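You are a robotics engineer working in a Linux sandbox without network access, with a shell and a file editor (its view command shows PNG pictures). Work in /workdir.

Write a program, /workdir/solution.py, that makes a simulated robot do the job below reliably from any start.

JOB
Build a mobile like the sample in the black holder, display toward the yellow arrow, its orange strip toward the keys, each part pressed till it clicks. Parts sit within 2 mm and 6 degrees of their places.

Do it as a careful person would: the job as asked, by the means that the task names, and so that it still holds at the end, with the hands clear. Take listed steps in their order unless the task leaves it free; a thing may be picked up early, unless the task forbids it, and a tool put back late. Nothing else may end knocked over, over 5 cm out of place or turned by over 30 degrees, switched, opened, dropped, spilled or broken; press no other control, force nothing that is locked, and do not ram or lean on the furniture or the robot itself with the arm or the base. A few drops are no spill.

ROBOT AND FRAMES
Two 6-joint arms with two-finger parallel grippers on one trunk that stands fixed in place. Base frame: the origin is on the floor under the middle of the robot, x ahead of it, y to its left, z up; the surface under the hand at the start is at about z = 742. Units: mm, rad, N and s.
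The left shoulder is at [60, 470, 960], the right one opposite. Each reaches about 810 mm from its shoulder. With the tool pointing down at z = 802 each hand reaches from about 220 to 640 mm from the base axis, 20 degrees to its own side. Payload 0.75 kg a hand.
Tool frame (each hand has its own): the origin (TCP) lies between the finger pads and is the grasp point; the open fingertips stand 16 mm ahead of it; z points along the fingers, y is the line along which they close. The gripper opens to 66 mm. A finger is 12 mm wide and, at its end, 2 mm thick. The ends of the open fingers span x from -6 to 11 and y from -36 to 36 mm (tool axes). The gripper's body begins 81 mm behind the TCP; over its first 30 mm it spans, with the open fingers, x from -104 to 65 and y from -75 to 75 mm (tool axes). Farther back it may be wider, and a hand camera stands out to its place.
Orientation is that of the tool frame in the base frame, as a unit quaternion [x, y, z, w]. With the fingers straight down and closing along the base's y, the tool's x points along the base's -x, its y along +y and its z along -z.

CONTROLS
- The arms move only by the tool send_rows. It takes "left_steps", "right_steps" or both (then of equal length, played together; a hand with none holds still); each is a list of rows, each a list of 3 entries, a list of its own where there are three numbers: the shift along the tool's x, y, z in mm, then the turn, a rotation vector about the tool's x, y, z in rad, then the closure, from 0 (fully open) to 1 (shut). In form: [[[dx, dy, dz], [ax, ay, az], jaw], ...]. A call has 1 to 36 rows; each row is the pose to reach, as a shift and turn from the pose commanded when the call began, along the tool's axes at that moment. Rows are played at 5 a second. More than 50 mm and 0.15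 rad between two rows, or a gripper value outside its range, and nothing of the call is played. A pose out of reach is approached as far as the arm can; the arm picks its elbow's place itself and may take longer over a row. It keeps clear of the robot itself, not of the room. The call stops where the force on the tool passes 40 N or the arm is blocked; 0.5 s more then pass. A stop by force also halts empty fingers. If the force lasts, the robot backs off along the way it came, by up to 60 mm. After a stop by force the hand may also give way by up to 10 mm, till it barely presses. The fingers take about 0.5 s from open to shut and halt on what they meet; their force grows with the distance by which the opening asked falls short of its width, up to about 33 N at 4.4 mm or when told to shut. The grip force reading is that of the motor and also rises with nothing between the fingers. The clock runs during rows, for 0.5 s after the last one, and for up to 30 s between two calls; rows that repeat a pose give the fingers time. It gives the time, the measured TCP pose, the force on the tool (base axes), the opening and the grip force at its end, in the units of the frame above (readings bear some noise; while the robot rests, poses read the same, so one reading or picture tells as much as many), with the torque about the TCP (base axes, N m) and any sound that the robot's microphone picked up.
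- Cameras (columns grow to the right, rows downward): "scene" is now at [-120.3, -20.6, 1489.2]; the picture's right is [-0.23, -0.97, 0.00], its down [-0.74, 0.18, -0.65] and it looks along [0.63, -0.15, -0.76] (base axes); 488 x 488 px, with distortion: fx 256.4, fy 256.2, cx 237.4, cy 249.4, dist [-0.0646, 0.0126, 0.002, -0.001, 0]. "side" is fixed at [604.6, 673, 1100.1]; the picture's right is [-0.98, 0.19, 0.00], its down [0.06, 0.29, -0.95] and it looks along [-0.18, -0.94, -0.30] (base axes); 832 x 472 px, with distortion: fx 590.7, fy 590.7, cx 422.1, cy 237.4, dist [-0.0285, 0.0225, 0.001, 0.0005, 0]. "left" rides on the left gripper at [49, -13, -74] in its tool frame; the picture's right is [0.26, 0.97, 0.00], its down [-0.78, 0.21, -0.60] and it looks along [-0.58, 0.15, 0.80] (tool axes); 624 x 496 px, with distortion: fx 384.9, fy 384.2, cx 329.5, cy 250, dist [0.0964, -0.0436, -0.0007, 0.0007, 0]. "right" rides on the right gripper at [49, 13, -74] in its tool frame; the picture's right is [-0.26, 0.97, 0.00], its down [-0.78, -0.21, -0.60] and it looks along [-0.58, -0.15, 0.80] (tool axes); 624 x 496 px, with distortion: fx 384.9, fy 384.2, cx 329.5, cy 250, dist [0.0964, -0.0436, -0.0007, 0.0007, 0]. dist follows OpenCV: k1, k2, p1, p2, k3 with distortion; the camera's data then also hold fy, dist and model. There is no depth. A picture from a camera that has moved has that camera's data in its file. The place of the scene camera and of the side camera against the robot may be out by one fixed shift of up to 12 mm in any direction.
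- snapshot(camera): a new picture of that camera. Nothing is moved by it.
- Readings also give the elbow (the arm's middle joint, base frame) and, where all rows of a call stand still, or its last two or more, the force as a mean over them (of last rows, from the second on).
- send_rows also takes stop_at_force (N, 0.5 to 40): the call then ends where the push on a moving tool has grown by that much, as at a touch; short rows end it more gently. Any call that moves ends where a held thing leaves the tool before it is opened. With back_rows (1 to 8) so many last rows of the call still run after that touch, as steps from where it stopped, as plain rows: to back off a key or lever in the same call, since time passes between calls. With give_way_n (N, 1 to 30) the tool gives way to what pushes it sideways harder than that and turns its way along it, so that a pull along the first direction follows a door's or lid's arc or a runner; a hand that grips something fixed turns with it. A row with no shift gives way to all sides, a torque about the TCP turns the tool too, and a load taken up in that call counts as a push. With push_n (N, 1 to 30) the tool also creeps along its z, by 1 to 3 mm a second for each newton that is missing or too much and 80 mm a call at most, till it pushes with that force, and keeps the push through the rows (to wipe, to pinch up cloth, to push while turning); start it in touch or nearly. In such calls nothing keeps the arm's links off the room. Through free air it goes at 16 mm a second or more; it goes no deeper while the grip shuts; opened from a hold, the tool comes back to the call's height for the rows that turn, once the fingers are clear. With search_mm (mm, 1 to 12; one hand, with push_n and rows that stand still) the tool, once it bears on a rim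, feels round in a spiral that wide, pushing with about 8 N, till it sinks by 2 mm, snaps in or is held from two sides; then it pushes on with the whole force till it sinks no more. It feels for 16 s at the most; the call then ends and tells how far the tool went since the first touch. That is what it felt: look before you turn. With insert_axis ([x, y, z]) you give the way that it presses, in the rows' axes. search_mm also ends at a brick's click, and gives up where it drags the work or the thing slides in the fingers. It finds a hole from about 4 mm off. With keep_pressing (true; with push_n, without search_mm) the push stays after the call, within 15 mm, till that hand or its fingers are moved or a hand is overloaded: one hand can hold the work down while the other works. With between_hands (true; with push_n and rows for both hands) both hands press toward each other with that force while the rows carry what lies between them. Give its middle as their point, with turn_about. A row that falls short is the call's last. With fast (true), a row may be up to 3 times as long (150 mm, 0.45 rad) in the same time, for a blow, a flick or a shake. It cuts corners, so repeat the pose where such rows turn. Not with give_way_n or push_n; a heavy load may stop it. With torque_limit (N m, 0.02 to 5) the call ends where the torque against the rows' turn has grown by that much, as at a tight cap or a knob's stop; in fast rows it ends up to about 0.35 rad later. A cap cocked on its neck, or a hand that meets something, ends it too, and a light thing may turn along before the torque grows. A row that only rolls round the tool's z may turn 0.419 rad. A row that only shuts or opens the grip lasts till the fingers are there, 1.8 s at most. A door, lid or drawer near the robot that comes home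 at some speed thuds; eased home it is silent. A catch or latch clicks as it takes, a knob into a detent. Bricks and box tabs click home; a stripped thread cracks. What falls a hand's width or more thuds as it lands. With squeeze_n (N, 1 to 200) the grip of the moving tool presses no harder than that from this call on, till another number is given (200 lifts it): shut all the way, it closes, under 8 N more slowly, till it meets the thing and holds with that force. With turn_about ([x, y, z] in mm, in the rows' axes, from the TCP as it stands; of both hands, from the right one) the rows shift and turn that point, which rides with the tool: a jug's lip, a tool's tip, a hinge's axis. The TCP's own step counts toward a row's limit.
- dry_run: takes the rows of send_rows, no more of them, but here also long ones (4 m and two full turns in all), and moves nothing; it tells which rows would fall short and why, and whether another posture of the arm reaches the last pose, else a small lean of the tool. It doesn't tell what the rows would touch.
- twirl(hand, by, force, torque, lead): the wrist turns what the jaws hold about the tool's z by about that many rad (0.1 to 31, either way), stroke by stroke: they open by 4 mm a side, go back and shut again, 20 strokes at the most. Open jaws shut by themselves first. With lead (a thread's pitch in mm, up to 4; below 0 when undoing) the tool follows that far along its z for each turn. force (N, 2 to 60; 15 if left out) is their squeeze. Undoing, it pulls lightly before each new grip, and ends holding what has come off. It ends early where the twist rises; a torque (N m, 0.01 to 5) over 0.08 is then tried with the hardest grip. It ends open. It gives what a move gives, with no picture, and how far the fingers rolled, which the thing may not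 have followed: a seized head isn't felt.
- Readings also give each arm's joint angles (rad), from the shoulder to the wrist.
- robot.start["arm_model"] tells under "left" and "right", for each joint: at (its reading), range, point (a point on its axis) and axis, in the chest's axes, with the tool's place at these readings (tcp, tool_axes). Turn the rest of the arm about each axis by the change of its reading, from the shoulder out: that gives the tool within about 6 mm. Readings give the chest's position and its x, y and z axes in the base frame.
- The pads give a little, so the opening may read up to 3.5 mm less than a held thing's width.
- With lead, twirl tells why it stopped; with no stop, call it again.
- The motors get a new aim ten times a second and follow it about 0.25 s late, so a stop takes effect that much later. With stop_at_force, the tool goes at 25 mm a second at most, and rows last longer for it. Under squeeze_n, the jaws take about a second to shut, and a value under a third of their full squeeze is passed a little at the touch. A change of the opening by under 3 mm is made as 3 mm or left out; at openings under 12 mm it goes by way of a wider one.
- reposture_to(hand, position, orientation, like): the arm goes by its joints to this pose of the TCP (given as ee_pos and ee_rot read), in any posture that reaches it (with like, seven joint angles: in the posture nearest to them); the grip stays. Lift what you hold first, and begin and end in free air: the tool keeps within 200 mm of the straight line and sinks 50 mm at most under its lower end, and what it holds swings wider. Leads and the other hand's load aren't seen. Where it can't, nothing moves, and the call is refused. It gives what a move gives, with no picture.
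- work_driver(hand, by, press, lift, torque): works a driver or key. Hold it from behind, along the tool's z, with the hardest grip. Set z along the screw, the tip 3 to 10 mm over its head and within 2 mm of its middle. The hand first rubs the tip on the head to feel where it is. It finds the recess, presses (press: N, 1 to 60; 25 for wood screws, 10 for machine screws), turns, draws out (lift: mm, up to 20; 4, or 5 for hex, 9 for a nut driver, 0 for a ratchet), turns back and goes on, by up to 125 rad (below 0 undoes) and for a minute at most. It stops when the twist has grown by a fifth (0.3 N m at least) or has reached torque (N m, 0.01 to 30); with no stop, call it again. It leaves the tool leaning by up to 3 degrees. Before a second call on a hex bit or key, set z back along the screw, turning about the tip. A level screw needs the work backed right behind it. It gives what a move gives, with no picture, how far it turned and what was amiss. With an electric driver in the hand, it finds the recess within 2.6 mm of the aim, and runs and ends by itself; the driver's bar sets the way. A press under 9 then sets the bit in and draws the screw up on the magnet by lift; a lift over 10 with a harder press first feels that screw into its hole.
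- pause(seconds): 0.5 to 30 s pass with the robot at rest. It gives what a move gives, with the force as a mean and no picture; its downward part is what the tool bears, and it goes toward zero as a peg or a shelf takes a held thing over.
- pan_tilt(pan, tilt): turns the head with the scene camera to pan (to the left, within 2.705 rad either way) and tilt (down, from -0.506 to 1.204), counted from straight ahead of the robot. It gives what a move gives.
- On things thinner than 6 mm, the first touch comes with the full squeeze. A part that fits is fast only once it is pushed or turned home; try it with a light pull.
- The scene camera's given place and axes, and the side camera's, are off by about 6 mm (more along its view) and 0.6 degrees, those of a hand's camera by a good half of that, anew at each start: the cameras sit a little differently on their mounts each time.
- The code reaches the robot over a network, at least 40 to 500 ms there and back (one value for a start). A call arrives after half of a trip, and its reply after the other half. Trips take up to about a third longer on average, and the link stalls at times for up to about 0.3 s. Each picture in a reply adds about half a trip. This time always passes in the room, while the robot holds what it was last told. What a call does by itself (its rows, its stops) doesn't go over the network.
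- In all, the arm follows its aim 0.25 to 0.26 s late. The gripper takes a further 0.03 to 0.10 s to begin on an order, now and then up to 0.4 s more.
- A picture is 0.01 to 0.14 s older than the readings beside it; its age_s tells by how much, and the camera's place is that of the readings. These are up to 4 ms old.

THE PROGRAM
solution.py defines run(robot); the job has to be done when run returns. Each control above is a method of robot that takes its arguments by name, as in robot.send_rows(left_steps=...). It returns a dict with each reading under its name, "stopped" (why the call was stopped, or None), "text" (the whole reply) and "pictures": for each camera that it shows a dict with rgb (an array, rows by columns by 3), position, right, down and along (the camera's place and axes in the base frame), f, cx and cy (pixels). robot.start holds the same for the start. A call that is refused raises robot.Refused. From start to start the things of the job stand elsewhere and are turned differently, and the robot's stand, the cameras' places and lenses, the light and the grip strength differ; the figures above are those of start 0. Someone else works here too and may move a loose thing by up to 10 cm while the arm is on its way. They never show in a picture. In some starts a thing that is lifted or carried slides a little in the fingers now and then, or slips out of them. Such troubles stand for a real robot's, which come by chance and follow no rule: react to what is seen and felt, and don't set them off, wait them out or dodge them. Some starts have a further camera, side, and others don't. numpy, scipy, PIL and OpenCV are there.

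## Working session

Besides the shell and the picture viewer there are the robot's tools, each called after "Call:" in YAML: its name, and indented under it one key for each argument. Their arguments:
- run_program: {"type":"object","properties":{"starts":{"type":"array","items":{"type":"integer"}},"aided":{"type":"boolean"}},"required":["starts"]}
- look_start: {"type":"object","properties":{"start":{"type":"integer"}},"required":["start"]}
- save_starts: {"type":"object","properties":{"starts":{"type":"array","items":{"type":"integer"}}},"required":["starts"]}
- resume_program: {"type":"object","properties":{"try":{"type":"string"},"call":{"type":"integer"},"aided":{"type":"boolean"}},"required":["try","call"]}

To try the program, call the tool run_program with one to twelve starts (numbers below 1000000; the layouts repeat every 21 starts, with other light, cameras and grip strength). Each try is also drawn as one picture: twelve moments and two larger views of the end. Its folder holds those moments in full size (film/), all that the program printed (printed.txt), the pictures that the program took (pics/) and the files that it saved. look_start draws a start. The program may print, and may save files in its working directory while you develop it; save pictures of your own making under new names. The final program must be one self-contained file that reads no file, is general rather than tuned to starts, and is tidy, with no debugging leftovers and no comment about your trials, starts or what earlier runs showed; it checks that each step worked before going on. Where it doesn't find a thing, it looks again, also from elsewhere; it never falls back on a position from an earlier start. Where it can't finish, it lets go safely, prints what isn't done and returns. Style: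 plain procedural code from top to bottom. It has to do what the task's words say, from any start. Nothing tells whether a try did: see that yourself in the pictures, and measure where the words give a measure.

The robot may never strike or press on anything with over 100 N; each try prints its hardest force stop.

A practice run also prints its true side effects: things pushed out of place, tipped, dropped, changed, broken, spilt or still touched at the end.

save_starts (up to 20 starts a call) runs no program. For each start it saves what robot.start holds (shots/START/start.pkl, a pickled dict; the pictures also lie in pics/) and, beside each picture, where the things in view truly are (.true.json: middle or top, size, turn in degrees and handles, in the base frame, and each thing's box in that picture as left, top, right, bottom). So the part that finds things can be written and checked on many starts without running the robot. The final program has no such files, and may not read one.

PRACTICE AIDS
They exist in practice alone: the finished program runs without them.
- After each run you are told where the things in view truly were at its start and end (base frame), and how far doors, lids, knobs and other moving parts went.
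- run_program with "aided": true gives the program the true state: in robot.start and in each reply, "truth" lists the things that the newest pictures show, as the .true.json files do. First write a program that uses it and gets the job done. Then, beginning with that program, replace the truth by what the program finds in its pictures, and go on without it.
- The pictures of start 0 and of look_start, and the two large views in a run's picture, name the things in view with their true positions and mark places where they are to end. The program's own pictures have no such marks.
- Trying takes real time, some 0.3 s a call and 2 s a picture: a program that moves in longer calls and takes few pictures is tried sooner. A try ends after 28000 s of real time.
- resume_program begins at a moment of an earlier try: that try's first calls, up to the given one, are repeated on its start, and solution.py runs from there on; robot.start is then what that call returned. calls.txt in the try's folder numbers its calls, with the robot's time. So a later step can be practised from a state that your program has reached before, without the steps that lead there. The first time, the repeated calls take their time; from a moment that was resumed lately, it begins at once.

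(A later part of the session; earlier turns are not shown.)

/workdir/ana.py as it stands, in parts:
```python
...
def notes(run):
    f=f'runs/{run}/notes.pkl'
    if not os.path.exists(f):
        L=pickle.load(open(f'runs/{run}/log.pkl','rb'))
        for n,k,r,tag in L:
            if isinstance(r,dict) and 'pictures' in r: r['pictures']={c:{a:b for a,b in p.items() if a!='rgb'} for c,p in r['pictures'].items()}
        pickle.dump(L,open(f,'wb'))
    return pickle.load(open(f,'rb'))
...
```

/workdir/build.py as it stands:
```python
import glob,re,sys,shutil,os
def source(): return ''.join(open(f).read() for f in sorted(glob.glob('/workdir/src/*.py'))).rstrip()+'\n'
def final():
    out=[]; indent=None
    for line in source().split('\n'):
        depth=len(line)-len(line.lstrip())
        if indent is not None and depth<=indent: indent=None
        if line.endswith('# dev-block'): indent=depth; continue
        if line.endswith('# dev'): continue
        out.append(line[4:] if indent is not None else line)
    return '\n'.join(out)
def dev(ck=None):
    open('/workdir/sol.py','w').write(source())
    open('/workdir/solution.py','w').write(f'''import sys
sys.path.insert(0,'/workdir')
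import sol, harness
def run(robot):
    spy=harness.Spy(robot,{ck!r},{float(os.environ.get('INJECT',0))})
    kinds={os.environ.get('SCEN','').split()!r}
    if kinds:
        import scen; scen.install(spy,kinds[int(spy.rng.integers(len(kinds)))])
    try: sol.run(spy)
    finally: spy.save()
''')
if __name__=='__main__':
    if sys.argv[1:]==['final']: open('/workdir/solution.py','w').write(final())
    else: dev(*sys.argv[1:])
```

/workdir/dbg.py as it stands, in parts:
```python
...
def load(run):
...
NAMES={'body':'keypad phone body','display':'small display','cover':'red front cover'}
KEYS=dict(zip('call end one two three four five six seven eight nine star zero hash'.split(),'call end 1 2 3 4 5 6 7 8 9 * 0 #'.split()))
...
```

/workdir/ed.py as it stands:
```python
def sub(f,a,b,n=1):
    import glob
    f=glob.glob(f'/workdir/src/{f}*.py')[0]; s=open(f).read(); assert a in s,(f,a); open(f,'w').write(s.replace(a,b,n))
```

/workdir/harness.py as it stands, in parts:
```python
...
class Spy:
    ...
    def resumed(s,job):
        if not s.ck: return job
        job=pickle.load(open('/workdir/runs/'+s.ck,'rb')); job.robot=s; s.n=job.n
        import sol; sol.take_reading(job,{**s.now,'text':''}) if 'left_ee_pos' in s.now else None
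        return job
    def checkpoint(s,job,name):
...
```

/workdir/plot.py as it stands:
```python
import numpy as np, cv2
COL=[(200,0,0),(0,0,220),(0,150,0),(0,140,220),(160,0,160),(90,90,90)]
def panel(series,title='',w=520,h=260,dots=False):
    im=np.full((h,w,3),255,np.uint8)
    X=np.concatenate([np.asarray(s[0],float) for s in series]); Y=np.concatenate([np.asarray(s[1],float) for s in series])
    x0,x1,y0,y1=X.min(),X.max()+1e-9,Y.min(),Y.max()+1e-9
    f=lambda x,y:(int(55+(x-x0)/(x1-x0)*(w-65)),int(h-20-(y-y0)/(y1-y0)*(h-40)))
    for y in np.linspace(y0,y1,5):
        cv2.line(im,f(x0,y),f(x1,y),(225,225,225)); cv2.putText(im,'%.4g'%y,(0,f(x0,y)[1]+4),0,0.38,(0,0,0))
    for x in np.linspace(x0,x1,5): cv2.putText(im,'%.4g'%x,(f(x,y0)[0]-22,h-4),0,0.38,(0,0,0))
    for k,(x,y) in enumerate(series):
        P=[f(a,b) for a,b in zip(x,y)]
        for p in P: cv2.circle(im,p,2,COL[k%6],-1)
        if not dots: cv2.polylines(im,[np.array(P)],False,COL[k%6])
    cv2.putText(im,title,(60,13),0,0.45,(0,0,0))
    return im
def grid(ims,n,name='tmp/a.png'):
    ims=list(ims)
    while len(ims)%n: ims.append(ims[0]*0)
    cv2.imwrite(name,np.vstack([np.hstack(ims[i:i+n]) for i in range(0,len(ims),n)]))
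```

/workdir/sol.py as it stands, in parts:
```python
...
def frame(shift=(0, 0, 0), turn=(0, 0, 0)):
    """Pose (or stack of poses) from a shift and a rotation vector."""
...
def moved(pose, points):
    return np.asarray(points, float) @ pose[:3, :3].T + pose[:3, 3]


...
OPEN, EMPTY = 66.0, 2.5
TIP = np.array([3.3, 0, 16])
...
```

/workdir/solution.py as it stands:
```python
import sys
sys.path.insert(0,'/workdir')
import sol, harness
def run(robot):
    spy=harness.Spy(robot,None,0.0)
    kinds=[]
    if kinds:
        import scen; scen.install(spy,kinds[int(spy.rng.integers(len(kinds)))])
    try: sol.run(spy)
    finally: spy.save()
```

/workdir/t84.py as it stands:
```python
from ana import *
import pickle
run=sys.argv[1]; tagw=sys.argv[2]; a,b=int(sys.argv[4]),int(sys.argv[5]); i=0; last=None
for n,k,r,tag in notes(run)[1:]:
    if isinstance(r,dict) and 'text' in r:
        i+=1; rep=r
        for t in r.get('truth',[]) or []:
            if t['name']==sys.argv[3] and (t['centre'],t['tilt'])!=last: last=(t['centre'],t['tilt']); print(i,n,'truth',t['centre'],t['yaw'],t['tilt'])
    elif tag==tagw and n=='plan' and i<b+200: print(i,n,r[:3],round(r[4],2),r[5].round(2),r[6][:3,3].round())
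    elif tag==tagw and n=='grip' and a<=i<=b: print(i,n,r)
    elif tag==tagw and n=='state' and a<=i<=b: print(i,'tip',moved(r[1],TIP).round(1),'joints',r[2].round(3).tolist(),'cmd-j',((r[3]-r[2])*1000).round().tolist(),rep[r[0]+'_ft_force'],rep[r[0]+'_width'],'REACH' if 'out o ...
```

Call:
run_program:
  starts: [442,443,444,445,446,449,450,452,453,456,457,459]
  aided: true

```text
start 442: the program ran to its end; ended at 1641 s after 999 calls; force stops 0; side effects: none; picture: runs/034_start442/film.png
truly, at the start (base frame, mm): keypad phone body middle [259.0, 42.0, 749.0], turned -46.0 degrees; small display middle [378.0, 123.0, 755.0], turned -49.0 degrees; call keycap middle [524.0, 82.0, 745.0], turned 21.0 degrees; end keycap middle [508.0, -164.0, 745.0], turned -119.0 degrees; one keycap middle [463.0, -103.0, 745.0], turned 51.0 degrees; two keycap middle [424.0, 176.0, 745.0], turned -74.0 degrees; three keycap middle [314.0, -71.0, 745.0], turned -105.0 degrees; four keycap middle [475.0, -198.0, 745.0], turned -163.0 degrees; five keycap middle [514.0, -239.0, 745.0], turned 59.0 degrees; six keycap middle [525.0, -15.0, 745.0], turned -125.0 degrees; seven keycap middle [510.0, -87.0, 745.0], turned -30.0 degrees; eight keycap middle [404.0, -102.0, 745.0], turned -97.0 degrees; nine keycap middle [357.0, 216.0, 745.0], turned -105.0 degrees; star keycap middle [364.0, -38.0, 745.0], turned 171.0 degrees; zero keycap middle [585.0, 46.0, 745.0], turned -102.0 degrees; hash keycap middle [469.0, 194.0, 745.0], turned 122.0 degrees
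truly, at the end (base frame, mm): keypad phone body middle [431.0, 36.0, 763.0], turned -45.0 degrees; small display middle [455.0, 60.0, 765.0], turned -46.0 degrees; call keycap middle [419.0, 47.0, 767.0], turned -45.0 degrees; end keycap middle [443.0, 24.0, 767.0], turned -45.0 degrees; one keycap middle [410.0, 38.0, 767.0], turned -45.0 degrees; two keycap middle [422.0, 26.0, 767.0], turned -44.0 degrees; three keycap middle [434.0, 15.0, 767.0], turned -45.0 degrees; four keycap middle [401.0, 29.0, 767.0], turned -45.0 degrees; five keycap middle [413.0, 17.0, 767.0], turned -45.0 degrees; six keycap middle [424.0, 5.0, 767.0], turned -45.0 degrees; seven keycap middle [392.0, 20.0, 767.0], turned -46.0 degrees; eight keycap middle [403.0, 8.0, 767.0], turned -42.0 degrees; nine keycap middle [415.0, -4.0, 767.0], turned -45.0 degrees; star keycap middle [382.0, 10.0, 767.0], turned -44.0 degrees; zero keycap middle [394.0, -1.0, 767.0], turned -45.0 degrees; hash keycap middle [406.0, -13.0, 767.0], turned -47.0 degrees
*: the * slipped out of the fingers
calls 999 real 1416s cpu 192s

start 443: the program ran to its end; ended at 1469 s after 883 calls; force stops 0; side effects: none; picture: runs/034_start443/film.png
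truly, at the start (base frame, mm): keypad phone body middle [396.0, 87.0, 749.0], turned 107.0 degrees; small display middle [552.0, 79.0, 755.0], turned -72.0 degrees; call keycap middle [468.0, -235.0, 745.0], turned -73.0 degrees; end keycap middle [571.0, -256.0, 745.0], turned 4.0 degrees; one keycap middle [350.0, -59.0, 745.0], turned -15.0 degrees; two keycap middle [633.0, -151.0, 745.0], turned -79.0 degrees; three keycap middle [415.0, -285.0, 745.0], turned 102.0 degrees; four keycap middle [427.0, -188.0, 745.0], turned -31.0 degrees; five keycap middle [423.0, -396.0, 745.0], turned 180.0 degrees; six keycap middle [512.0, -289.0, 745.0], turned -154.0 degrees; seven keycap middle [479.0, -183.0, 745.0], turned 85.0 degrees; eight keycap middle [605.0, 44.0, 745.0], turned -59.0 degrees; nine keycap middle [391.0, -194.0, 745.0], turned 111.0 degrees; star keycap middle [334.0, -382.0, 745.0], turned -177.0 degrees; zero keycap middle [462.0, -113.0, 745.0], turned 45.0 degrees; red front cover middle [388.0, 209.0, 745.0], turned -69.0 degrees
truly, at the end (base frame, mm): keypad phone body middle [480.0, -30.0, 763.0], turned -90.0 degrees; small display middle [514.0, -30.0, 765.0], turned -90.0 degrees; call keycap middle [480.0, -14.0, 767.0], turned -90.0 degrees; end keycap middle [480.0, -47.0, 767.0], turned -90.0 degrees; one keycap middle [467.0, -14.0, 767.0], turned -90.0 degrees; two keycap middle [467.0, -30.0, 767.0], turned -89.0 degrees; three keycap middle [467.0, -47.0, 767.0], turned -90.0 degrees; four keycap middle [454.0, -14.0, 767.0], turned -90.0 degrees; five keycap middle [454.0, -30.0, 767.0], turned -91.0 degrees; six keycap middle [454.0, -47.0, 767.0], turned -90.0 degrees; seven keycap middle [441.0, -14.0, 767.0],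 turned -90.0 degrees; eight keycap middle [441.0, -30.0, 767.0], turned -90.0 degrees; nine keycap middle [441.0, -47.0, 767.0], turned -90.0 degrees; star keycap middle [428.0, -14.0, 767.0], turned -90.0 degrees; zero keycap middle [428.0, -30.0, 767.0], turned -90.0 degrees; hash keycap middle [428.0, -47.0, 767.0], turned -90.0 degrees
calls 883 real 1305s cpu 157s

start 444: the program ran to its end; ended at 1874 s after 992 calls; force stops 0; side effects: none; picture: runs/034_start444/film.png
truly, at the start (base frame, mm): keypad phone body middle [273.0, 49.0, 749.0], turned -29.0 degrees; small display middle [429.0, 181.0, 755.0], turned -79.0 degrees; call keycap middle [415.0, -85.0, 745.0], turned -59.0 degrees; end keycap middle [325.0, -49.0, 745.0], turned -16.0 degrees; one keycap middle [539.0, 38.0, 745.0], turned 74.0 degrees; two keycap middle [296.0, -67.0, 745.0], turned -39.0 degrees; three keycap middle [559.0, -143.0, 745.0], turned 60.0 degrees; four keycap middle [540.0, -330.0, 745.0], turned 51.0 degrees; five keycap middle [607.0, -256.0, 745.0], turned -57.0 degrees; six keycap middle [588.0, 15.0, 745.0], turned -107.0 degrees; seven keycap middle [679.0, -134.0, 745.0], turned -9.0 degrees; eight keycap middle [389.0, -104.0, 745.0], turned -77.0 degrees; nine keycap middle [465.0, -225.0, 745.0], turned 127.0 degrees; star keycap middle [535.0, -240.0, 745.0], turned 44.0 degrees; zero keycap middle [515.0, -67.0, 745.0], turned -102.0 degrees; hash keycap middle [520.0, -151.0, 745.0], turned -29.0 degrees
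truly, at the end (base frame, mm): keypad phone body middle [431.0, 35.0, 763.0], turned -45.0 degrees; small display middle [455.0, 59.0, 765.0], turned -44.0 degrees; call keycap middle [419.0, 47.0, 767.0], turned -47.0 degrees; end keycap middle [443.0, 23.0, 767.0], turned -45.0 degrees; one keycap middle [410.0, 38.0, 767.0], turned -44.0 degrees; two keycap middle [422.0, 26.0, 767.0], turned -45.0 degrees; three keycap middle [434.0, 14.0, 767.0], turned -44.0 degrees; four keycap middle [401.0, 28.0, 767.0], turned -45.0 degrees; five keycap middle [413.0, 17.0, 767.0], turned -45.0 degrees; six keycap middle [425.0, 5.0, 767.0], turned -44.0 degrees; seven keycap middle [392.0, 19.0, 767.0], turned -45.0 degrees; eight keycap middle [404.0, 7.0, 767.0], turned -45.0 degrees; nine keycap middle [415.0, -4.0, 767.0], turned -43.0 degrees; star keycap middle [383.0, 10.0, 767.0], turned -48.0 degrees; zero keycap middle [394.0, -2.0, 767.0], turned -44.0 degrees; hash keycap middle [406.0, -13.0, 767.0], turned -44.0 degrees
calls 992 real 1496s cpu 170s

start 445: the program ran to its end; ended at 2906 s after 1368 calls; force stops 0; side effects: none; picture: runs/034_start445/film.png
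truly, at the start (base frame, mm): keypad phone body middle [269.0, 134.0, 749.0], turned -43.0 degrees; small display middle [371.0, 256.0, 755.0], turned -51.0 degrees; call keycap middle [572.0, 116.0, 745.0], turned -113.0 degrees; end keycap middle [501.0, 68.0, 745.0], turned 15.0 degrees; one keycap middle [622.0, -193.0, 745.0], turned -37.0 degrees; two keycap middle [653.0, 175.0, 745.0], turned -36.0 degrees; three keycap middle [426.0, -56.0, 745.0], turned 174.0 degrees; four keycap middle [540.0, -187.0, 745.0], turned 99.0 degrees; five keycap middle [358.0, -41.0, 745.0], turned 69.0 degrees; six keycap middle [477.0, -82.0, 745.0], turned -49.0 degrees; seven keycap middle [469.0, -29.0, 745.0], turned 45.0 degrees; eight keycap middle [632.0, 30.0, 745.0], turned -42.0 degrees; nine keycap middle [457.0, 247.0, 745.0], turned -100.0 degrees; star keycap middle [613.0, -62.0, 745.0], turned -153.0 degrees; zero keycap middle [323.0, 25.0, 745.0], turned 97.0 degrees; hash keycap middle [454.0, -180.0, 745.0], turned -31.0 degrees
truly, at the end (base frame, mm): keypad phone body middle [431.0, 107.0, 763.0], turned -45.0 degrees; small display middle [455.0, 131.0, 765.0], turned -45.0 degrees; call keycap middle [420.0, 118.0, 767.0], turned -45.0 degrees; end keycap middle [443.0, 95.0, 767.0], turned -45.0 degrees; one keycap middle [410.0, 109.0, 767.0], turned -45.0 degrees; two keycap middle [708.0, 129.0, 748.0], turned 113.0 degrees; three keycap middle [434.0, 86.0, 767.0], turned -46.0 degrees; four keycap middle [401.0, 100.0, 767.0], turned -44.0 degrees; five keycap middle [413.0, 88.0, 767.0], turned -45.0 degrees; six keycap middle [425.0, 76.0, 767.0], turned -45.0 degrees; seven keycap middle [392.0, 91.0, 767.0], turned -45.0 degrees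; eight keycap middle [404.0, 79.0, 767.0], turned -44.0 degrees; nine keycap middle [416.0, 67.0, 767.0], turned -46.0 degrees; star keycap middle [383.0, 82.0, 767.0], turned -45.0 degrees; zero keycap middle [395.0, 70.0, 767.0], turned -44.0 degrees; hash keycap middle [406.0, 58.0, 767.0], turned -45.0 degrees
2: the 2 slipped out of the fingers
2: the 2 is nowhere to be seen
2: the 2 is nowhere to be seen
2: the 2 is nowhere to be seen
Stopped: the 2 could not be fitted. Not fitted: 2, cover
calls 1368 real 2326s cpu 451s

start 446: the program ran to its end; ended at 1490 s after 901 calls; force stops 0; side effects: none; picture: runs/034_start446/film.png
truly, at the start (base frame, mm): keypad phone body middle [421.0, 103.0, 749.0], turned -80.0 degrees; small display middle [634.0, 69.0, 755.0], turned -87.0 degrees; call keycap middle [440.0, -361.0, 745.0], turned 55.0 degrees; end keycap middle [594.0, -162.0, 745.0], turned -140.0 degrees; one keycap middle [548.0, -413.0, 745.0], turned -82.0 degrees; two keycap middle [343.0, -188.0, 745.0], turned -95.0 degrees; three keycap middle [542.0, -99.0, 745.0], turned -21.0 degrees; four keycap middle [386.0, -119.0, 745.0], turned -105.0 degrees; five keycap middle [528.0, -251.0, 745.0], turned -38.0 degrees; six keycap middle [593.0, -226.0, 745.0], turned -142.0 degrees; seven keycap middle [324.0, -152.0, 745.0], turned 34.0 degrees; eight keycap middle [612.0, -91.0, 745.0], turned 150.0 degrees; nine keycap middle [348.0, 12.0, 745.0], turned -21.0 degrees; star keycap middle [464.0, -238.0, 745.0], turned 100.0 degrees; zero keycap middle [553.0, 69.0, 745.0], turned -143.0 degrees; hash keycap middle [458.0, -113.0, 745.0], turned 125.0 degrees
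truly, at the end (base frame, mm): keypad phone body middle [480.0, -30.0, 763.0], turned -90.0 degrees; small display middle [514.0, -30.0, 765.0], turned -90.0 degrees; call keycap middle [480.0, -13.0, 767.0], turned -90.0 degrees; end keycap middle [480.0, -46.0, 767.0], turned -90.0 degrees; one keycap middle [467.0, -13.0, 767.0], turned -91.0 degrees; two keycap middle [467.0, -30.0, 767.0], turned -89.0 degrees; three keycap middle [467.0, -46.0, 767.0], turned -90.0 degrees; four keycap middle [454.0, -13.0, 767.0], turned -90.0 degrees; five keycap middle [454.0, -30.0, 767.0], turned -90.0 degrees; six keycap middle [454.0, -46.0, 767.0], turned -90.0 degrees; seven keycap middle [441.0, -13.0, 767.0], turned -90.0 degrees; eight keycap middle [441.0, -30.0, 767.0], turned -90.0 degrees; nine keycap middle [441.0, -46.0, 767.0], turned -91.0 degrees; star keycap middle [428.0, -13.0, 767.0], turned -90.0 degrees; zero keycap middle [428.0, -30.0, 767.0], turned -90.0 degrees; hash keycap middle [428.0, -46.0, 767.0], turned -90.0 degrees
calls 901 real 1290s cpu 161s

start 449: the program ran to its end; ended at 1604 s after 974 calls; force stops 0; side effects: none; picture: runs/034_start449/film.png
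truly, at the start (base frame, mm): keypad phone body middle [379.0, 112.0, 749.0], turned -108.0 degrees; small display middle [531.0, 151.0, 755.0], turned -128.0 degrees; call keycap middle [594.0, -77.0, 745.0], turned 148.0 degrees; end keycap middle [324.0, -239.0, 745.0], turned -169.0 degrees; one keycap middle [432.0, -117.0, 745.0], turned 13.0 degrees; two keycap middle [442.0, -385.0, 745.0], turned -173.0 degrees; three keycap middle [314.0, -270.0, 745.0], turned -100.0 degrees; four keycap middle [351.0, -86.0, 745.0], turned 65.0 degrees; five keycap middle [363.0, -182.0, 745.0], turned -169.0 degrees; six keycap middle [396.0, -321.0, 745.0], turned 69.0 degrees; seven keycap middle [494.0, -167.0, 745.0], turned -143.0 degrees; eight keycap middle [479.0, -206.0, 745.0], turned 76.0 degrees; nine keycap middle [475.0, -416.0, 745.0], turned -117.0 degrees; star keycap middle [335.0, -37.0, 745.0], turned 63.0 degrees; zero keycap middle [346.0, -397.0, 745.0], turned 107.0 degrees; red front cover middle [627.0, 89.0, 745.0], turned 5.0 degrees
truly, at the end (base frame, mm): keypad phone body middle [480.0, -30.0, 763.0], turned -90.0 degrees; small display middle [514.0, -30.0, 765.0], turned -90.0 degrees; call keycap middle [480.0, -13.0, 767.0], turned -91.0 degrees; end keycap middle [480.0, -47.0, 767.0], turned -90.0 degrees; one keycap middle [467.0, -13.0, 767.0], turned -89.0 degrees; two keycap middle [467.0, -30.0, 767.0], turned -90.0 degrees; three keycap middle [467.0, -47.0, 767.0], turned -91.0 degrees; four keycap middle [454.0, -13.0, 767.0], turned -90.0 degrees; five keycap middle [454.0, -30.0, 767.0], turned -90.0 degrees; six keycap middle [454.0, -47.0, 767.0], turned -90.0 degrees; seven keycap middle [441.0, -13.0, 767.0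], turned -90.0 degrees; eight keycap middle [441.0, -30.0, 767.0], turned -91.0 degrees; nine keycap middle [441.0, -47.0, 767.0], turned -91.0 degrees; star keycap middle [428.0, -13.0, 767.0], turned -90.0 degrees; zero keycap middle [428.0, -30.0, 767.0], turned -90.0 degrees; red front cover middle [480.0, -30.0, 766.0], turned -90.0 degrees
calls 974 real 1414s cpu 186s

start 450: the program ran to its end; ended at 1746 s after 938 calls; force stops 0; side effects: none; picture: runs/034_start450/film.png
truly, at the start (base frame, mm): keypad phone body middle [372.0, 111.0, 749.0], turned -86.0 degrees; small display middle [530.0, 147.0, 755.0], turned -81.0 degrees; call keycap middle [486.0, -126.0, 745.0], turned 3.0 degrees; end keycap middle [522.0, -209.0, 745.0], turned -36.0 degrees; one keycap middle [518.0, -138.0, 745.0], turned 145.0 degrees; two keycap middle [569.0, 38.0, 745.0], turned 118.0 degrees; three keycap middle [419.0, 44.0, 745.0], turned -45.0 degrees; four keycap middle [352.0, -231.0, 745.0], turned -118.0 degrees; five keycap middle [538.0, -315.0, 745.0], turned 63.0 degrees; six keycap middle [611.0, -334.0, 745.0], turned -64.0 degrees; seven keycap middle [365.0, -49.0, 745.0], turned 115.0 degrees; eight keycap middle [581.0, -68.0, 745.0], turned 66.0 degrees; nine keycap middle [424.0, -229.0, 745.0], turned -130.0 degrees; star keycap middle [575.0, -193.0, 745.0], turned 172.0 degrees; zero keycap middle [481.0, -246.0, 745.0], turned -104.0 degrees; hash keycap middle [363.0, 38.0, 745.0], turned 5.0 degrees
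truly, at the end (base frame, mm): keypad phone body middle [480.0, -30.0, 763.0], turned -90.0 degrees; small display middle [514.0, -30.0, 765.0], turned -91.0 degrees; call keycap middle [480.0, -13.0, 767.0], turned -90.0 degrees; end keycap middle [480.0, -46.0, 767.0], turned -90.0 degrees; one keycap middle [467.0, -13.0, 767.0], turned -90.0 degrees; two keycap middle [467.0, -30.0, 767.0], turned -89.0 degrees; three keycap middle [467.0, -46.0, 767.0], turned -90.0 degrees; four keycap middle [454.0, -13.0, 767.0], turned -92.0 degrees; five keycap middle [454.0, -30.0, 767.0], turned -90.0 degrees; six keycap middle [454.0, -46.0, 767.0], turned -89.0 degrees; seven keycap middle [441.0, -13.0, 767.0], turned -90.0 degrees; eight keycap middle [441.0, -30.0, 767.0], turned -91.0 degrees; nine keycap middle [441.0, -46.0, 767.0], turned -91.0 degrees; star keycap middle [428.0, -13.0, 767.0], turned -90.0 degrees; zero keycap middle [428.0, -30.0, 767.0], turned -90.0 degrees; hash keycap middle [428.0, -46.0, 767.0], turned -90.0 degrees
display: the display slipped out of the fingers
calls 938 real 1393s cpu 167s

start 452: the program ran to its end; ended at 1988 s after 1110 calls; force stops 0; side effects: none; picture: runs/034_start452/film.png
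truly, at the start (base frame, mm): keypad phone body middle [430.0, 91.0, 749.0], turned 74.0 degrees; small display middle [551.0, 118.0, 755.0], turned -67.0 degrees; call keycap middle [447.0, -106.0, 745.0], turned 61.0 degrees; end keycap middle [410.0, -134.0, 745.0], turned -49.0 degrees; one keycap middle [460.0, -291.0, 745.0], turned -178.0 degrees; two keycap middle [584.0, -299.0, 745.0], turned -27.0 degrees; three keycap middle [619.0, 83.0, 745.0], turned 60.0 degrees; four keycap middle [506.0, -107.0, 745.0], turned 118.0 degrees; five keycap middle [381.0, -250.0, 745.0], turned 62.0 degrees; six keycap middle [641.0, -272.0, 745.0], turned 77.0 degrees; seven keycap middle [584.0, -121.0, 745.0], turned -24.0 degrees; eight keycap middle [417.0, -174.0, 745.0], turned 127.0 degrees; nine keycap middle [324.0, 51.0, 745.0], turned -126.0 degrees; star keycap middle [565.0, -171.0, 745.0], turned -179.0 degrees; zero keycap middle [349.0, -298.0, 745.0], turned 79.0 degrees; hash keycap middle [413.0, -258.0, 745.0], turned -59.0 degrees
truly, at the end (base frame, mm): keypad phone body middle [480.0, -30.0, 763.0], turned -90.0 degrees; small display middle [514.0, -30.0, 765.0], turned -90.0 degrees; call keycap middle [480.0, -14.0, 767.0], turned -91.0 degrees; end keycap middle [480.0, -47.0, 767.0], turned -91.0 degrees; one keycap middle [467.0, -14.0, 767.0], turned -90.0 degrees; two keycap middle [467.0, -30.0, 767.0], turned -90.0 degrees; three keycap middle [467.0, -47.0, 767.0], turned -89.0 degrees; four keycap middle [454.0, -14.0, 767.0], turned -90.0 degrees; five keycap middle [454.0, -30.0, 767.0], turned -89.0 degrees; six keycap middle [454.0, -47.0, 767.0], turned -90.0 degrees; seven keycap middle [441.0, -14.0, 767.0], turned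 -90.0 degrees; eight keycap middle [441.0, -30.0, 767.0], turned -90.0 degrees; nine keycap middle [441.0, -47.0, 767.0], turned -90.0 degrees; star keycap middle [428.0, -14.0, 767.0], turned -91.0 degrees; zero keycap middle [428.0, -30.0, 767.0], turned -91.0 degrees; hash keycap middle [428.0, -47.0, 767.0], turned -91.0 degrees
calls 1110 real 1640s cpu 219s

start 453: the program ran to its end; ended at 2052 s after 1036 calls; force stops 0; side effects: none; picture: runs/034_start453/film.png
truly, at the start (base frame, mm): keypad phone body middle [389.0, 84.0, 749.0], turned -89.0 degrees; small display middle [585.0, 104.0, 755.0], turned -90.0 degrees; call keycap middle [340.0, -216.0, 745.0], turned 124.0 degrees; end keycap middle [341.0, 9.0, 745.0], turned 24.0 degrees; one keycap middle [442.0, -428.0, 745.0], turned 162.0 degrees; two keycap middle [499.0, -102.0, 745.0], turned 92.0 degrees; three keycap middle [602.0, -47.0, 745.0], turned 137.0 degrees; four keycap middle [442.0, -387.0, 745.0], turned -162.0 degrees; five keycap middle [512.0, -169.0, 745.0], turned 28.0 degrees; six keycap middle [446.0, -146.0, 745.0], turned -144.0 degrees; seven keycap middle [450.0, -292.0, 745.0], turned 128.0 degrees; eight keycap middle [418.0, -113.0, 745.0], turned -164.0 degrees; nine keycap middle [611.0, -164.0, 745.0], turned -168.0 degrees; star keycap middle [562.0, -164.0, 745.0], turned -6.0 degrees; zero keycap middle [339.0, -252.0, 745.0], turned 60.0 degrees; hash keycap middle [341.0, -82.0, 745.0], turned 28.0 degrees
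truly, at the end (base frame, mm): keypad phone body middle [480.0, -30.0, 763.0], turned -90.0 degrees; small display middle [514.0, -30.0, 765.0], turned -90.0 degrees; call keycap middle [480.0, -14.0, 767.0], turned -90.0 degrees; end keycap middle [480.0, -47.0, 767.0], turned -90.0 degrees; one keycap middle [467.0, -14.0, 767.0], turned -88.0 degrees; two keycap middle [467.0, -30.0, 767.0], turned -90.0 degrees; three keycap middle [467.0, -47.0, 767.0], turned -88.0 degrees; four keycap middle [454.0, -14.0, 767.0], turned -89.0 degrees; five keycap middle [454.0, -30.0, 767.0], turned -90.0 degrees; six keycap middle [454.0, -47.0, 767.0], turned -90.0 degrees; seven keycap middle [441.0, -14.0, 767.0], turned -91.0 degrees; eight keycap middle [441.0, -30.0, 767.0], turned -90.0 degrees; nine keycap middle [441.0, -47.0, 767.0], turned -90.0 degrees; star keycap middle [428.0, -14.0, 767.0], turned -90.0 degrees; zero keycap middle [428.0, -30.0, 767.0], turned -91.0 degrees; hash keycap middle [428.0, -47.0, 767.0], turned -90.0 degrees
end: the end did not go into its seat
calls 1036 real 1598s cpu 196s

start 456: the program ran to its end; ended at 2118 s after 1044 calls; force stops 0; side effects: none; picture: runs/034_start456/film.png
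truly, at the start (base frame, mm): keypad phone body middle [313.0, 36.0, 749.0], turned -42.0 degrees; small display middle [353.0, 153.0, 755.0], turned -34.0 degrees; call keycap middle [608.0, -177.0, 745.0], turned -8.0 degrees; end keycap middle [479.0, 149.0, 745.0], turned 149.0 degrees; one keycap middle [530.0, -82.0, 745.0], turned 92.0 degrees; two keycap middle [315.0, -45.0, 745.0], turned -149.0 degrees; three keycap middle [543.0, -121.0, 745.0], turned -45.0 degrees; four keycap middle [564.0, 27.0, 745.0], turned 95.0 degrees; five keycap middle [406.0, -139.0, 745.0], turned -81.0 degrees; six keycap middle [610.0, -123.0, 745.0], turned -87.0 degrees; seven keycap middle [657.0, -185.0, 745.0], turned 160.0 degrees; eight keycap middle [215.0, 78.0, 745.0], turned 133.0 degrees; nine keycap middle [439.0, 186.0, 745.0], turned 94.0 degrees; star keycap middle [576.0, -235.0, 745.0], turned 92.0 degrees; zero keycap middle [260.0, 101.0, 745.0], turned 122.0 degrees; hash keycap middle [580.0, 71.0, 745.0], turned -23.0 degrees
truly, at the end (base frame, mm): keypad phone body middle [431.0, 35.0, 763.0], turned -45.0 degrees; small display middle [455.0, 59.0, 765.0], turned -45.0 degrees; call keycap middle [419.0, 47.0, 767.0], turned -45.0 degrees; end keycap middle [443.0, 24.0, 767.0], turned -45.0 degrees; one keycap middle [410.0, 38.0, 767.0], turned -45.0 degrees; two keycap middle [422.0, 26.0, 767.0], turned -45.0 degrees; three keycap middle [433.0, 14.0, 767.0], turned -46.0 degrees; four keycap middle [401.0, 29.0, 767.0], turned -44.0 degrees; five keycap middle [412.0, 17.0, 767.0], turned -45.0 degrees; six keycap middle [424.0, 5.0, 767.0], turned -45.0 degrees; seven keycap middle [392.0, 20.0, 767.0], turned -45.0 degrees; eight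 keycap middle [403.0, 8.0, 767.0], turned -45.0 degrees; nine keycap middle [415.0, -4.0, 767.0], turned -45.0 degrees; star keycap middle [382.0, 10.0, 767.0], turned -45.0 degrees; zero keycap middle [394.0, -1.0, 767.0], turned -44.0 degrees; hash keycap middle [406.0, -13.0, 767.0], turned -45.0 degrees
calls 1044 real 1654s cpu 214s

start 457: the program ran to its end; ended at 1488 s after 923 calls; force stops 0; side effects: none; picture: runs/034_start457/film.png
truly, at the start (base frame, mm): keypad phone body middle [313.0, -37.0, 749.0], turned -141.0 degrees; small display middle [419.0, 263.0, 755.0], turned -42.0 degrees; call keycap middle [542.0, -105.0, 745.0], turned 81.0 degrees; end keycap middle [265.0, 63.0, 745.0], turned 19.0 degrees; one keycap middle [547.0, -211.0, 745.0], turned 171.0 degrees; two keycap middle [429.0, -1.0, 745.0], turned 144.0 degrees; three keycap middle [522.0, -75.0, 745.0], turned 139.0 degrees; four keycap middle [392.0, -93.0, 745.0], turned -102.0 degrees; five keycap middle [463.0, -24.0, 745.0], turned -34.0 degrees; six keycap middle [559.0, -138.0, 745.0], turned -94.0 degrees; seven keycap middle [456.0, 24.0, 745.0], turned -44.0 degrees; eight keycap middle [358.0, 159.0, 745.0], turned -67.0 degrees; nine keycap middle [466.0, -130.0, 745.0], turned 148.0 degrees; star keycap middle [596.0, -3.0, 745.0], turned 60.0 degrees; zero keycap middle [510.0, 46.0, 745.0], turned -26.0 degrees; hash keycap middle [304.0, 128.0, 745.0], turned 93.0 degrees
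truly, at the end (base frame, mm): keypad phone body middle [396.0, 70.0, 763.0], turned -45.0 degrees; small display middle [420.0, 94.0, 765.0], turned -45.0 degrees; call keycap middle [384.0, 82.0, 767.0], turned -45.0 degrees; end keycap middle [408.0, 59.0, 767.0], turned -46.0 degrees; one keycap middle [375.0, 73.0, 767.0], turned -45.0 degrees; two keycap middle [387.0, 61.0, 767.0], turned -45.0 degrees; three keycap middle [398.0, 49.0, 767.0], turned -45.0 degrees; four keycap middle [366.0, 64.0, 767.0], turned -45.0 degrees; five keycap middle [378.0, 52.0, 767.0], turned -44.0 degrees; six keycap middle [389.0, 40.0, 767.0], turned -46.0 degrees; seven keycap middle [357.0, 54.0, 767.0], turned -45.0 degrees; eight keycap middle [368.0, 43.0, 767.0], turned -45.0 degrees; nine keycap middle [380.0, 31.0, 767.0], turned -46.0 degrees; star keycap middle [347.0, 45.0, 767.0], turned -46.0 degrees; zero keycap middle [359.0, 34.0, 767.0], turned -45.0 degrees; hash keycap middle [371.0, 22.0, 767.0], turned -45.0 degrees
calls 923 real 1313s cpu 177s

start 459: the program ran to its end; ended at 1853 s after 1028 calls; force stops 0; side effects: none; picture: runs/034_start459/film.png
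truly, at the start (base frame, mm): keypad phone body middle [305.0, 28.0, 749.0], turned -45.0 degrees; small display middle [387.0, 182.0, 755.0], turned -78.0 degrees; call keycap middle [428.0, -185.0, 745.0], turned 58.0 degrees; end keycap middle [524.0, -316.0, 745.0], turned -87.0 degrees; one keycap middle [541.0, -283.0, 745.0], turned 173.0 degrees; two keycap middle [469.0, 109.0, 745.0], turned -153.0 degrees; three keycap middle [480.0, -156.0, 745.0], turned -178.0 degrees; four keycap middle [566.0, -53.0, 745.0], turned 177.0 degrees; five keycap middle [520.0, -127.0, 745.0], turned 1.0 degrees; six keycap middle [611.0, -74.0, 745.0], turned 67.0 degrees; seven keycap middle [542.0, -152.0, 745.0], turned -52.0 degrees; eight keycap middle [619.0, -212.0, 745.0], turned 167.0 degrees; nine keycap middle [643.0, -154.0, 745.0], turned 127.0 degrees; star keycap middle [615.0, -385.0, 745.0], turned -71.0 degrees; zero keycap middle [506.0, -68.0, 745.0], turned -114.0 degrees; hash keycap middle [710.0, -198.0, 745.0], turned -106.0 degrees
truly, at the end (base frame, mm): keypad phone body middle [467.0, 0.0, 763.0], turned -45.0 degrees; small display middle [491.0, 24.0, 765.0], turned -45.0 degrees; call keycap middle [455.0, 12.0, 767.0], turned -45.0 degrees; end keycap middle [479.0, -12.0, 767.0], turned -45.0 degrees; one keycap middle [446.0, 2.0, 767.0], turned -44.0 degrees; two keycap middle [458.0, -9.0, 767.0], turned -45.0 degrees; three keycap middle [469.0, -21.0, 767.0], turned -45.0 degrees; four keycap middle [437.0, -7.0, 767.0], turned -45.0 degrees; five keycap middle [448.0, -18.0, 767.0], turned -45.0 degrees; six keycap middle [460.0, -30.0, 767.0], turned -45.0 degrees; seven keycap middle [428.0, -16.0, 767.0], turned -44.0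 degrees; eight keycap middle [439.0, -28.0, 767.0], turned -45.0 degrees; nine keycap middle [451.0, -39.0, 767.0], turned -45.0 degrees; star keycap middle [418.0, -25.0, 767.0], turned -44.0 degrees; zero keycap middle [430.0, -37.0, 767.0], turned -45.0 degrees; hash keycap middle [442.0, -49.0, 767.0], turned -45.0 degrees
calls 1028 real 1467s cpu 178s
```

```bash
cd /workdir; OPENBLAS_NUM_THREADS=1 python t84.py 034_start445 2 'two keycap' 0 2000 | grep -n "" | awk -F: '{ $1=""; print }' | cut -c1-200 | head -40
```

```text
 1 reposture_to truth [653.0, 175.0, 745.0] -36.0 0
 843 plan ('2', 'left', False) 3.91 [-3.  -4.9 20.7 -1.1  2.1  0.5] [658. 178. 744.]
 844 tip [563.4 146.2 840.6] joints [-0.787, -0.411, 0.637, 0.641, 1.325, -0.483] cmd-j [3.0, -15.0, 5.0, 8.0, -6.0, -9.0] [1.6, -0.9, 1.3] 65.9 
 845 tip [642.2 170.  779. ] joints [-0.699, -0.295, 0.725, 0.958, 0.943, -1.635] cmd-j [4.0, -14.0, -12.0, 4.0, -1.0, -2.0] [-5.4, 5.5, 2.5] 65.9 
 847 tip [663.2 178.5 765.4] joints [-0.664, -0.218, 0.618, 0.944, 0.929, -1.586] cmd-j [3.0, -10.0, -19.0, 1.0, 1.0, 0.0] [-5.3, 3.9, 2.2] 32.0 
 848 tip [662.  179.7 761.8] joints [-0.663, -0.212, 0.614, 0.938, 0.935, -1.589] cmd-j [3.0, -12.0, -15.0, 6.0, -1.0, -0.0] [-8.0, 5.9, 2.1] 32.0 
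 849 tip [662.5 178.2 758.3] joints [-0.663, -0.207, 0.617, 0.943, 0.921, -1.59] cmd-j [3.0, -10.0, -18.0, 5.0, 9.0, 1.0] [2.7, -1.7, 0.5] 32.0 
 850 tip [662.7 179.4 758. ] joints [-0.664, -0.204, 0.616, 0.951, 0.925, -1.599] cmd-j [3.0, -6.0, -17.0, 3.0, 6.0, -2.0] [-2.1, 2.0, 1.4] 32.0 
 851 tip [662.4 179.7 755.6] joints [-0.663, -0.201, 0.616, 0.95, 0.922, -1.605] cmd-j [2.0, -4.0, -17.0, 5.0, 8.0, -0.0] [0.2, 0.1, 2.0] 32.0 
 852 tip [661.9 180.1 752.7] joints [-0.663, -0.196, 0.616, 0.954, 0.921, -1.61] cmd-j [3.0, -4.0, -17.0, 2.0, 6.0, 4.0] [-0.2, 0.3, 1.4] 32.0 
 853 tip [661.8 180.7 750.6] joints [-0.663, -0.192, 0.615, 0.956, 0.921, -1.613] cmd-j [2.0, -7.0, -16.0, 0.0, 5.0, 8.0] [-0.8, 1.5, 1.9] 32.0 
 854 send_rows truth [652.0, 176.0, 746.0] -37.0 2
 854 tip [661.5 180.8 750.4] joints [-0.663, -0.194, 0.618, 0.954, 0.919, -1.609] cmd-j [2.0, -22.0, -19.0, 3.0, 7.0, 5.0] [5.3, -4.8, -1.6] 16.0 
 854 grip ('2', array([ 0.1, -0.8,  0.8, -0. ]), array([ 0.4, -0.9,  1. , -0. ]), 16.0, np.float64(31.768132801011518))
 855 send_rows truth [708.0, 129.0, 748.0] 113.0 90
 855 tip [659.9 181.2 782.2] joints [-0.664, -0.26, 0.636, 0.915, 0.959, -1.555] cmd-j [1.0, -47.0, 13.0, 9.0, -11.0, -3.0] [-6.6, 4.4, 0.4] 0.0 
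 857 tip [560.8 142.7 844.8] joints [-0.779, -0.396, 0.572, 0.579, 1.375, -0.315] cmd-j [-7.0, -47.0, -4.0, 6.0, -2.0, 2.0] [0.2, -0.5, -2.3] 65.9 
 858 tip [429.7 102.1 920.9] joints [-0.898, -0.552, 0.544, 0.26, 1.777, 0.914] cmd-j [-3.0, -26.0, -14.0, 0.0, 8.0, 5.0] [5.3, -7.0, 1.3] 65.9 
 860 tip [613.1 182.6 928. ] joints [-0.661, -0.501, 0.501, 0.526, 1.374, 1.869] cmd-j [-0.0, -17.0, -15.0, 4.0, 0.0, 1.0] [-3.1, 3.0, -0.9] 65.9 
 862 tip [618.5 326.1 919.2] joints [-0.452, -0.699, 0.894, 0.559, 1.245, 1.726] cmd-j [-2.0, -31.0, -10.0, 5.0, 2.0, -1.0] [6.2, -4.5, 1.0] 65.9 
 864 tip [616.8 166.8 916.7] joints [-0.603, -0.612, 0.719, 0.321, 1.102, 2.356] cmd-j [-6.0, -5.0, -29.0, -2.0, 7.0, 7.0] [-2.5, 2.3, 0.5] 65.9 
 865 tip [584.9  40.7 927. ] joints [-0.73, -0.533, 0.565, 0.138, 1.007, 2.861] cmd-j [0.0, -19.0, -13.0, -6.0, -5.0, 3.0] [-5.5, 6.6, -0.7] 65.9 
 867 tip [556.1 225.3 929.1] joints [-0.553, -0.857, 1.066, 0.244, 1.121, 2.145] cmd-j [1.0, -33.0, -2.0, 7.0, 1.0, -13.0] [6.4, -5.0, -0.1] 65.9 
 868 tip [474.6 366.8 929.9] joints [-0.416, -1.125, 1.479, 0.344, 1.213, 1.531] cmd-j [6.0, -22.0, -8.0, -2.0, 3.0, 4.0] [3.8, -1.7, 0.7] 65.9 
 870 tip [377.9 185.5 935.7] joints [-0.818, -0.895, 1.098, 0.159, 1.651, 0.448] cmd-j [2.0, -5.0, -22.0, -2.0, 4.0, 2.0] [-2.6, 2.7, -1.7] 65.9 
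 872 tip [481.9 430.8 922.4] joints [-0.354, -1.242, 1.757, 0.658, 0.922, 1.601] cmd-j [8.0, -20.0, -8.0, -3.0, 1.0, 13.0] [2.3, -1.2, -0.4] 65.9 
 874 tip [406.  430.1 952.8] joints [-0.309, -1.423, 1.785, 0.329, 1.152, 0.661] cmd-j [6.0, -21.0, 2.0, 1.0, -1.0, -13.0] [4.4, -2.3, -0.3] 65.9 
 875 tip [330.7 398.7 988.5] joints [-0.262, -1.598, 1.811, 0.007, 1.378, -0.288] cmd-j [3.0, -13.0, -7.0, 1.0, -1.0, -4.0] [-0.2, 0.0, -1.0] 65.9 
 877 tip [ 475.4 -333.9  997.5] joints [0.358, -1.226, 1.364, -0.091, 1.291, -0.739] cmd-j [6.0, -4.0, -18.0, -1.0, -3.0, -2.0] [-5.0, -1.5, -1.6] 65.9 
 878 tip [ 603.6 -226.8  970. ] joints [0.476, -0.796, 0.84, -0.161, 1.183, -1.875] cmd-j [6.0, -16.0, -4.0, 1.0, -12.0, -7.0] [-6.1, -3.6, -1.3] 65.9 
 879 tip [ 658.3 -135.7  929.8] joints [0.568, -0.477, 0.452, -0.211, 1.093, -2.766] cmd-j [3.0, -18.0, -3.0, -1.0, -12.0, 2.0] [-10.1, -6.0, -1.5] 65.9 
 881 tip [462.2 -84.2 924.8] joints [0.866, -0.797, 0.973, -0.281, 1.234, -2.195] cmd-j [0.0, -32.0, -4.0, -1.0, -1.0, 8.0] [3.9, 6.5, -0.3] 65.9 
 883 tip [ 648.9 -236.3  927.1] joints [0.467, -0.717, 0.903, -0.333, 0.93, -2.521] cmd-j [-0.0, -9.0, -20.0, -1.0, -5.0, -1.0] [-5.7, -3.6, -1.3] 65.9 
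 885 tip [ 378.7 -222.1  920. ] joints [0.725, -1.453, 2.032, -0.26, 0.494, -2.733] cmd-j [4.0, -24.0, 4.0, -4.0, -6.0, 1.0] [3.3, 1.7, -0.4] 65.9 
 887 tip [238.7 -78.7 920.9] joints [1.187, -1.379, 1.942, -0.192, 0.496, -2.853] cmd-j [1.0, -9.0, -14.0, 5.0, -3.0, -6.0] [0.4, -0.6, -0.6] 65.9 
 889 tip [ 321.3 -182.1  935.7] joints [0.889, -1.451, 1.904, -0.136, 0.779, -1.856] cmd-j [-3.0, -22.0, -18.0, -1.0, 4.0, 11.0] [0.0, -0.5, -2.1] 65.9 
 890 tip [ 349.5 -306.2  960.1] joints [0.558, -1.535, 1.863, -0.081, 1.101, -0.725] cmd-j [-6.0, -19.0, -19.0, 1.0, 4.0, 9.0] [-0.1, 1.6, -3.7] 65.9 
 891 tip [ 329.9 -399.   988.2] joints [0.26, -1.608, 1.827, -0.028, 1.388, 0.275] cmd-j [-2.0, -9.0, -12.0, -2.0, 2.0, 6.0] [1.3, 0.3, 0.3] 65.9 
 892 tip [304.4  82.9 936.1] joints [-0.986, -0.741, 0.835, -0.055, 1.79, -0.237] cmd-j [-4.0, -12.0, -13.0, 1.0, 2.0, -4.0] [-4.1, 7.2, -0.4] 65.9 
 894 tip [291.6 278.9 930.6] joints [-0.851, -1.322, 1.746, 0.214, 1.402, 0.621] cmd-j [9.0, -19.0, -5.0, 6.0, 2.0, 13.0] [2.4, -3.5, 0.2] 65.9 Traceback (most recent call last):
  File "/workdir/t84.py", line 11, in <module>
    elif tag==tagw and n=='state' and a<=i<=b: print(i,'tip',moved(r[1],TIP).round(1),'joints',r[2].round(3).tolist(),'cmd-j',((r[3]-r[2])*1000).round().tolist(),rep[r[0]+'_ft_force'],rep[r[0]+'_width'],'REACH' if 'out of reach' in rep['text'] else '')
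                                               ~~~~~^^^^^^^^^^^^^^^^^^^^^^^^^^^^^^^^^^^^^^^^^^^^^^^^^^^^^^^^^^^^^^^^^^^^^^^^^^^^^^^^^^^^^^^^^^^^^^^^^^^^^^^^^^^^^^^^^^^^^^^^^^^^^^^^^^^^^^^^^^^^^^^^^^^^^^^^^^^^^^^^^^^^^^^^^^^^^^^^^^^^^^^^^^^^^^^^^^^^^^^^
BrokenPipeError: [Errno 32] Broken pipe
```

```bash
cd /workdir && cat > t98.py <<'E'
from ana import *
import glob, collections
from dbg import KEYS,NAMES
nm=lambda s: KEYS[s.split()[0]] if s.endswith('keycap') else {v:k for k,v in NAMES.items()}.get(s,s)
rows=[]
for run in sorted(glob.glob('runs/02[5678]_*')+glob.glob('runs/03[0134]_*')):
    run=run[5:]
    try: N=notes(run)
    except Exception: continue
    i=0; plan=None; cur=None; T={}; inj=run[:3] in('027','028','030')
    for n,k,r,tag in N[1:]:
        if n=='plan': plan=r
        elif n=='grip' and plan and r[0] not in('body','display','cover'):
            t=frame(plan[5][:3],plan[5][3:]); y=t[:3,1]; a=np.arctan2(y[1],y[0]); skew=(a+np.pi/4)%(np.pi/2)-np.pi/4
            long=abs(y[0])>abs(y[1])
            cur=dict(run=run,i=i,name=r[0],skew=skew,long=long,lean=np.degrees(np.arccos(-t[2,2])),w=r[3],lost=None,inj=inj,stray='stray' in plan[0]); rows.append(cur)
        elif isinstance(r,dict) and 'text' in r:
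            i+=1
            for t in r.get('truth',[]) or []: T[nm(t['name'])]=t
            if 'left_width' in r: rep=r
        elif n=='state' and cur:
            if r[4] is None and i>cur['i']+0: cur=None
            elif rep[r[0]+'_width']<2.5 and cur['name'] in T:
                cur['lost']=(i-cur['i'],round(np.hypot(*(moved(r[1],TIP)[:2]-T[cur['name']]['centre'][:2]))),round(moved(r[1],TIP)[2]-742),rep['stopped']); cur=None
for lo,hi in((0,.1),(.1,.3),(.3,.44),(.44,.6)):
    R=[r for r in rows if lo<=abs(r['skew'])<hi and not r['stray']]
    print(lo,hi,len(R),'natural',sum(not r['inj'] for r in R),'lost nat',sum(bool(r['lost']) and not r['inj'] for r in R),'missed',sum(r['w']<2.5 for r in R))
    if lo>0: print('   ',[(int(r['long']),round(abs(float(r['skew'])),2),round(r['lean']),r['w'],r['lost'][:3] if r['lost'] else '') for r in R])
print([(r['run'][9:],r['name'],*r['lost'][:3]) for r in rows if r['lost'] and not r['inj']])
E
OPENBLAS_NUM_THREADS=1 python t98.py
```

```text
0 0.1 1405 natural 786 lost nat 13 missed 6
0.1 0.3 29 natural 16 lost nat 1 missed 3
    [(1, 0.2, 32, 14.8, ''), (0, 0.2, 41, 10.1, ''), (1, 0.2, 41, 13.9, ''), (1, 0.2, 41, 13.9, ''), (1, 0.2, 20, 14.0, ''), (0, 0.2, 41, 10.2, ''), (1, 0.2, 32, 13.9, ''), (1, 0.2, 32, 13.9, ''), (0, 0.2, 32, 10.1, ''), (0, 0.2, 41, 0.0, ''), (0, 0.2, 37, 10.1, ''), (1, 0.2, 20, 13.9, ''), (0, 0.2, 41, 10.2, ''), (0, 0.2, 32, 10.2, (8, 5, 14)), (1, 0.2, 32, 14.2, ''), (1, 0.2, 32, 0.0, ''), (0, 0.2, 37, 10.4, ''), (1, 0.2, 41, 13.8, ''), (1, 0.2, 32, 14.1, ''), (0, 0.2, 32, 10.9, ''), (1, 0.2, 32, 14.4, ''), (0, 0.2, 41, 10.1, (5, 5, 16)), (0, 0.2, 41, 9.8, ''), (1, 0.2, 3, 14.1, ''), (1, 0.2, 41, 0.0, ''), (1, 0.2, 20, 13.9, (1, 5, 42)), (0, 0.2, 37, 10.6, ''), (1, 0.2, 32, 14.7, ''), (0, 0.2, 32, 10.1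, '')]
0.3 0.44 11 natural 8 lost nat 0 missed 0
    [(0, 0.42, 26, 10.2, ''), (1, 0.42, 32, 15.9, ''), (0, 0.42, 8, 10.2, ''), (1, 0.42, 32, 15.9, ''), (1, 0.42, 32, 16.0, ''), (1, 0.42, 32, 15.9, ''), (0, 0.42, 26, 10.5, ''), (0, 0.42, 26, 10.1, ''), (0, 0.42, 41, 10.2, ''), (1, 0.42, 32, 15.8, ''), (1, 0.42, 41, 15.9, '')]
0.44 0.6 6 natural 4 lost nat 1 missed 0
    [(1, 0.45, 48, 16.1, ''), (1, 0.45, 48, 16.1, ''), (1, 0.45, 37, 15.9, ''), (1, 0.45, 48, 15.9, ''), (1, 0.55, 48, 15.9, ''), (1, 0.55, 48, 16.0, (1, 71, 40))]
[('12', '4', 2, 67, 52), ('14', '#', 3, 28, 46), ('2', '1', 2, 31, 59), ('4', '3', 3, 34, 56), ('4', '4', 3, 161, 59), ('27', '#', 9, 7, 30), ('4', '3', 4, 51, 60), ('401', '6', 2, 25, 52), ('402', '*', 8, 2, 33), ('403', '#', 6, 8, 68), ('403', '7', 4, 43, 68), ('403', '5', 3, 33, 61), ('403', '2', 5, 13, 43), ('442', '*', 1, 5, 42), ('445', '2', 1, 71, 40)]
```

```bash
cd /workdir && cat > e2.py <<'E'
from ed import sub
sub('a','jaw=0.0, load=None)','jaw=0.0, squeeze=FULL_SQUEEZE, load=None)')
sub('a','OPEN, EMPTY = 66.0, 2.5\n','OPEN, EMPTY = 66.0, 2.5\nLIGHT_SQUEEZE, FULL_SQUEEZE = 6.0, 200.0\n')
sub('e','job.robot.send_rows(**{arm.hand + "_steps": rows})','job.robot.send_rows(**{arm.hand + "_steps": rows}, squeeze_n=arm.squeeze)')
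sub('e','''    if not arm.load:
        arm.jaw = 0.0
        if arm.calls''','''    if not arm.load:
        arm.jaw, arm.squeeze = 0.0, FULL_SQUEEZE
        if arm.calls''')
sub('g','''    held[1, 3] = 0.0
''','''    held[1, 3] = 0.0
    if part.kind == "cap" and abs(grip.skew) > 0.25:
        arm.squeeze = LIGHT_SQUEEZE
''')
E
PYTHONPATH=. python e2.py; python - <<'E'
s=open('/workdir/harness.py').read()
s=s.replace("job.robot=s; s.n=job.n\n","job.robot=s; s.n=job.n\n        for a in job.arms.values(): a.__dict__.setdefault('squeeze',200.0)\n")
open('/workdir/harness.py','w').write(s)
import pickle
print(pickle.load(open('/workdir/runs/034_start445/ck_2.pkl','rb')).n)
E
python build.py 034_start445/ck_2.pkl
```

```text
843
```

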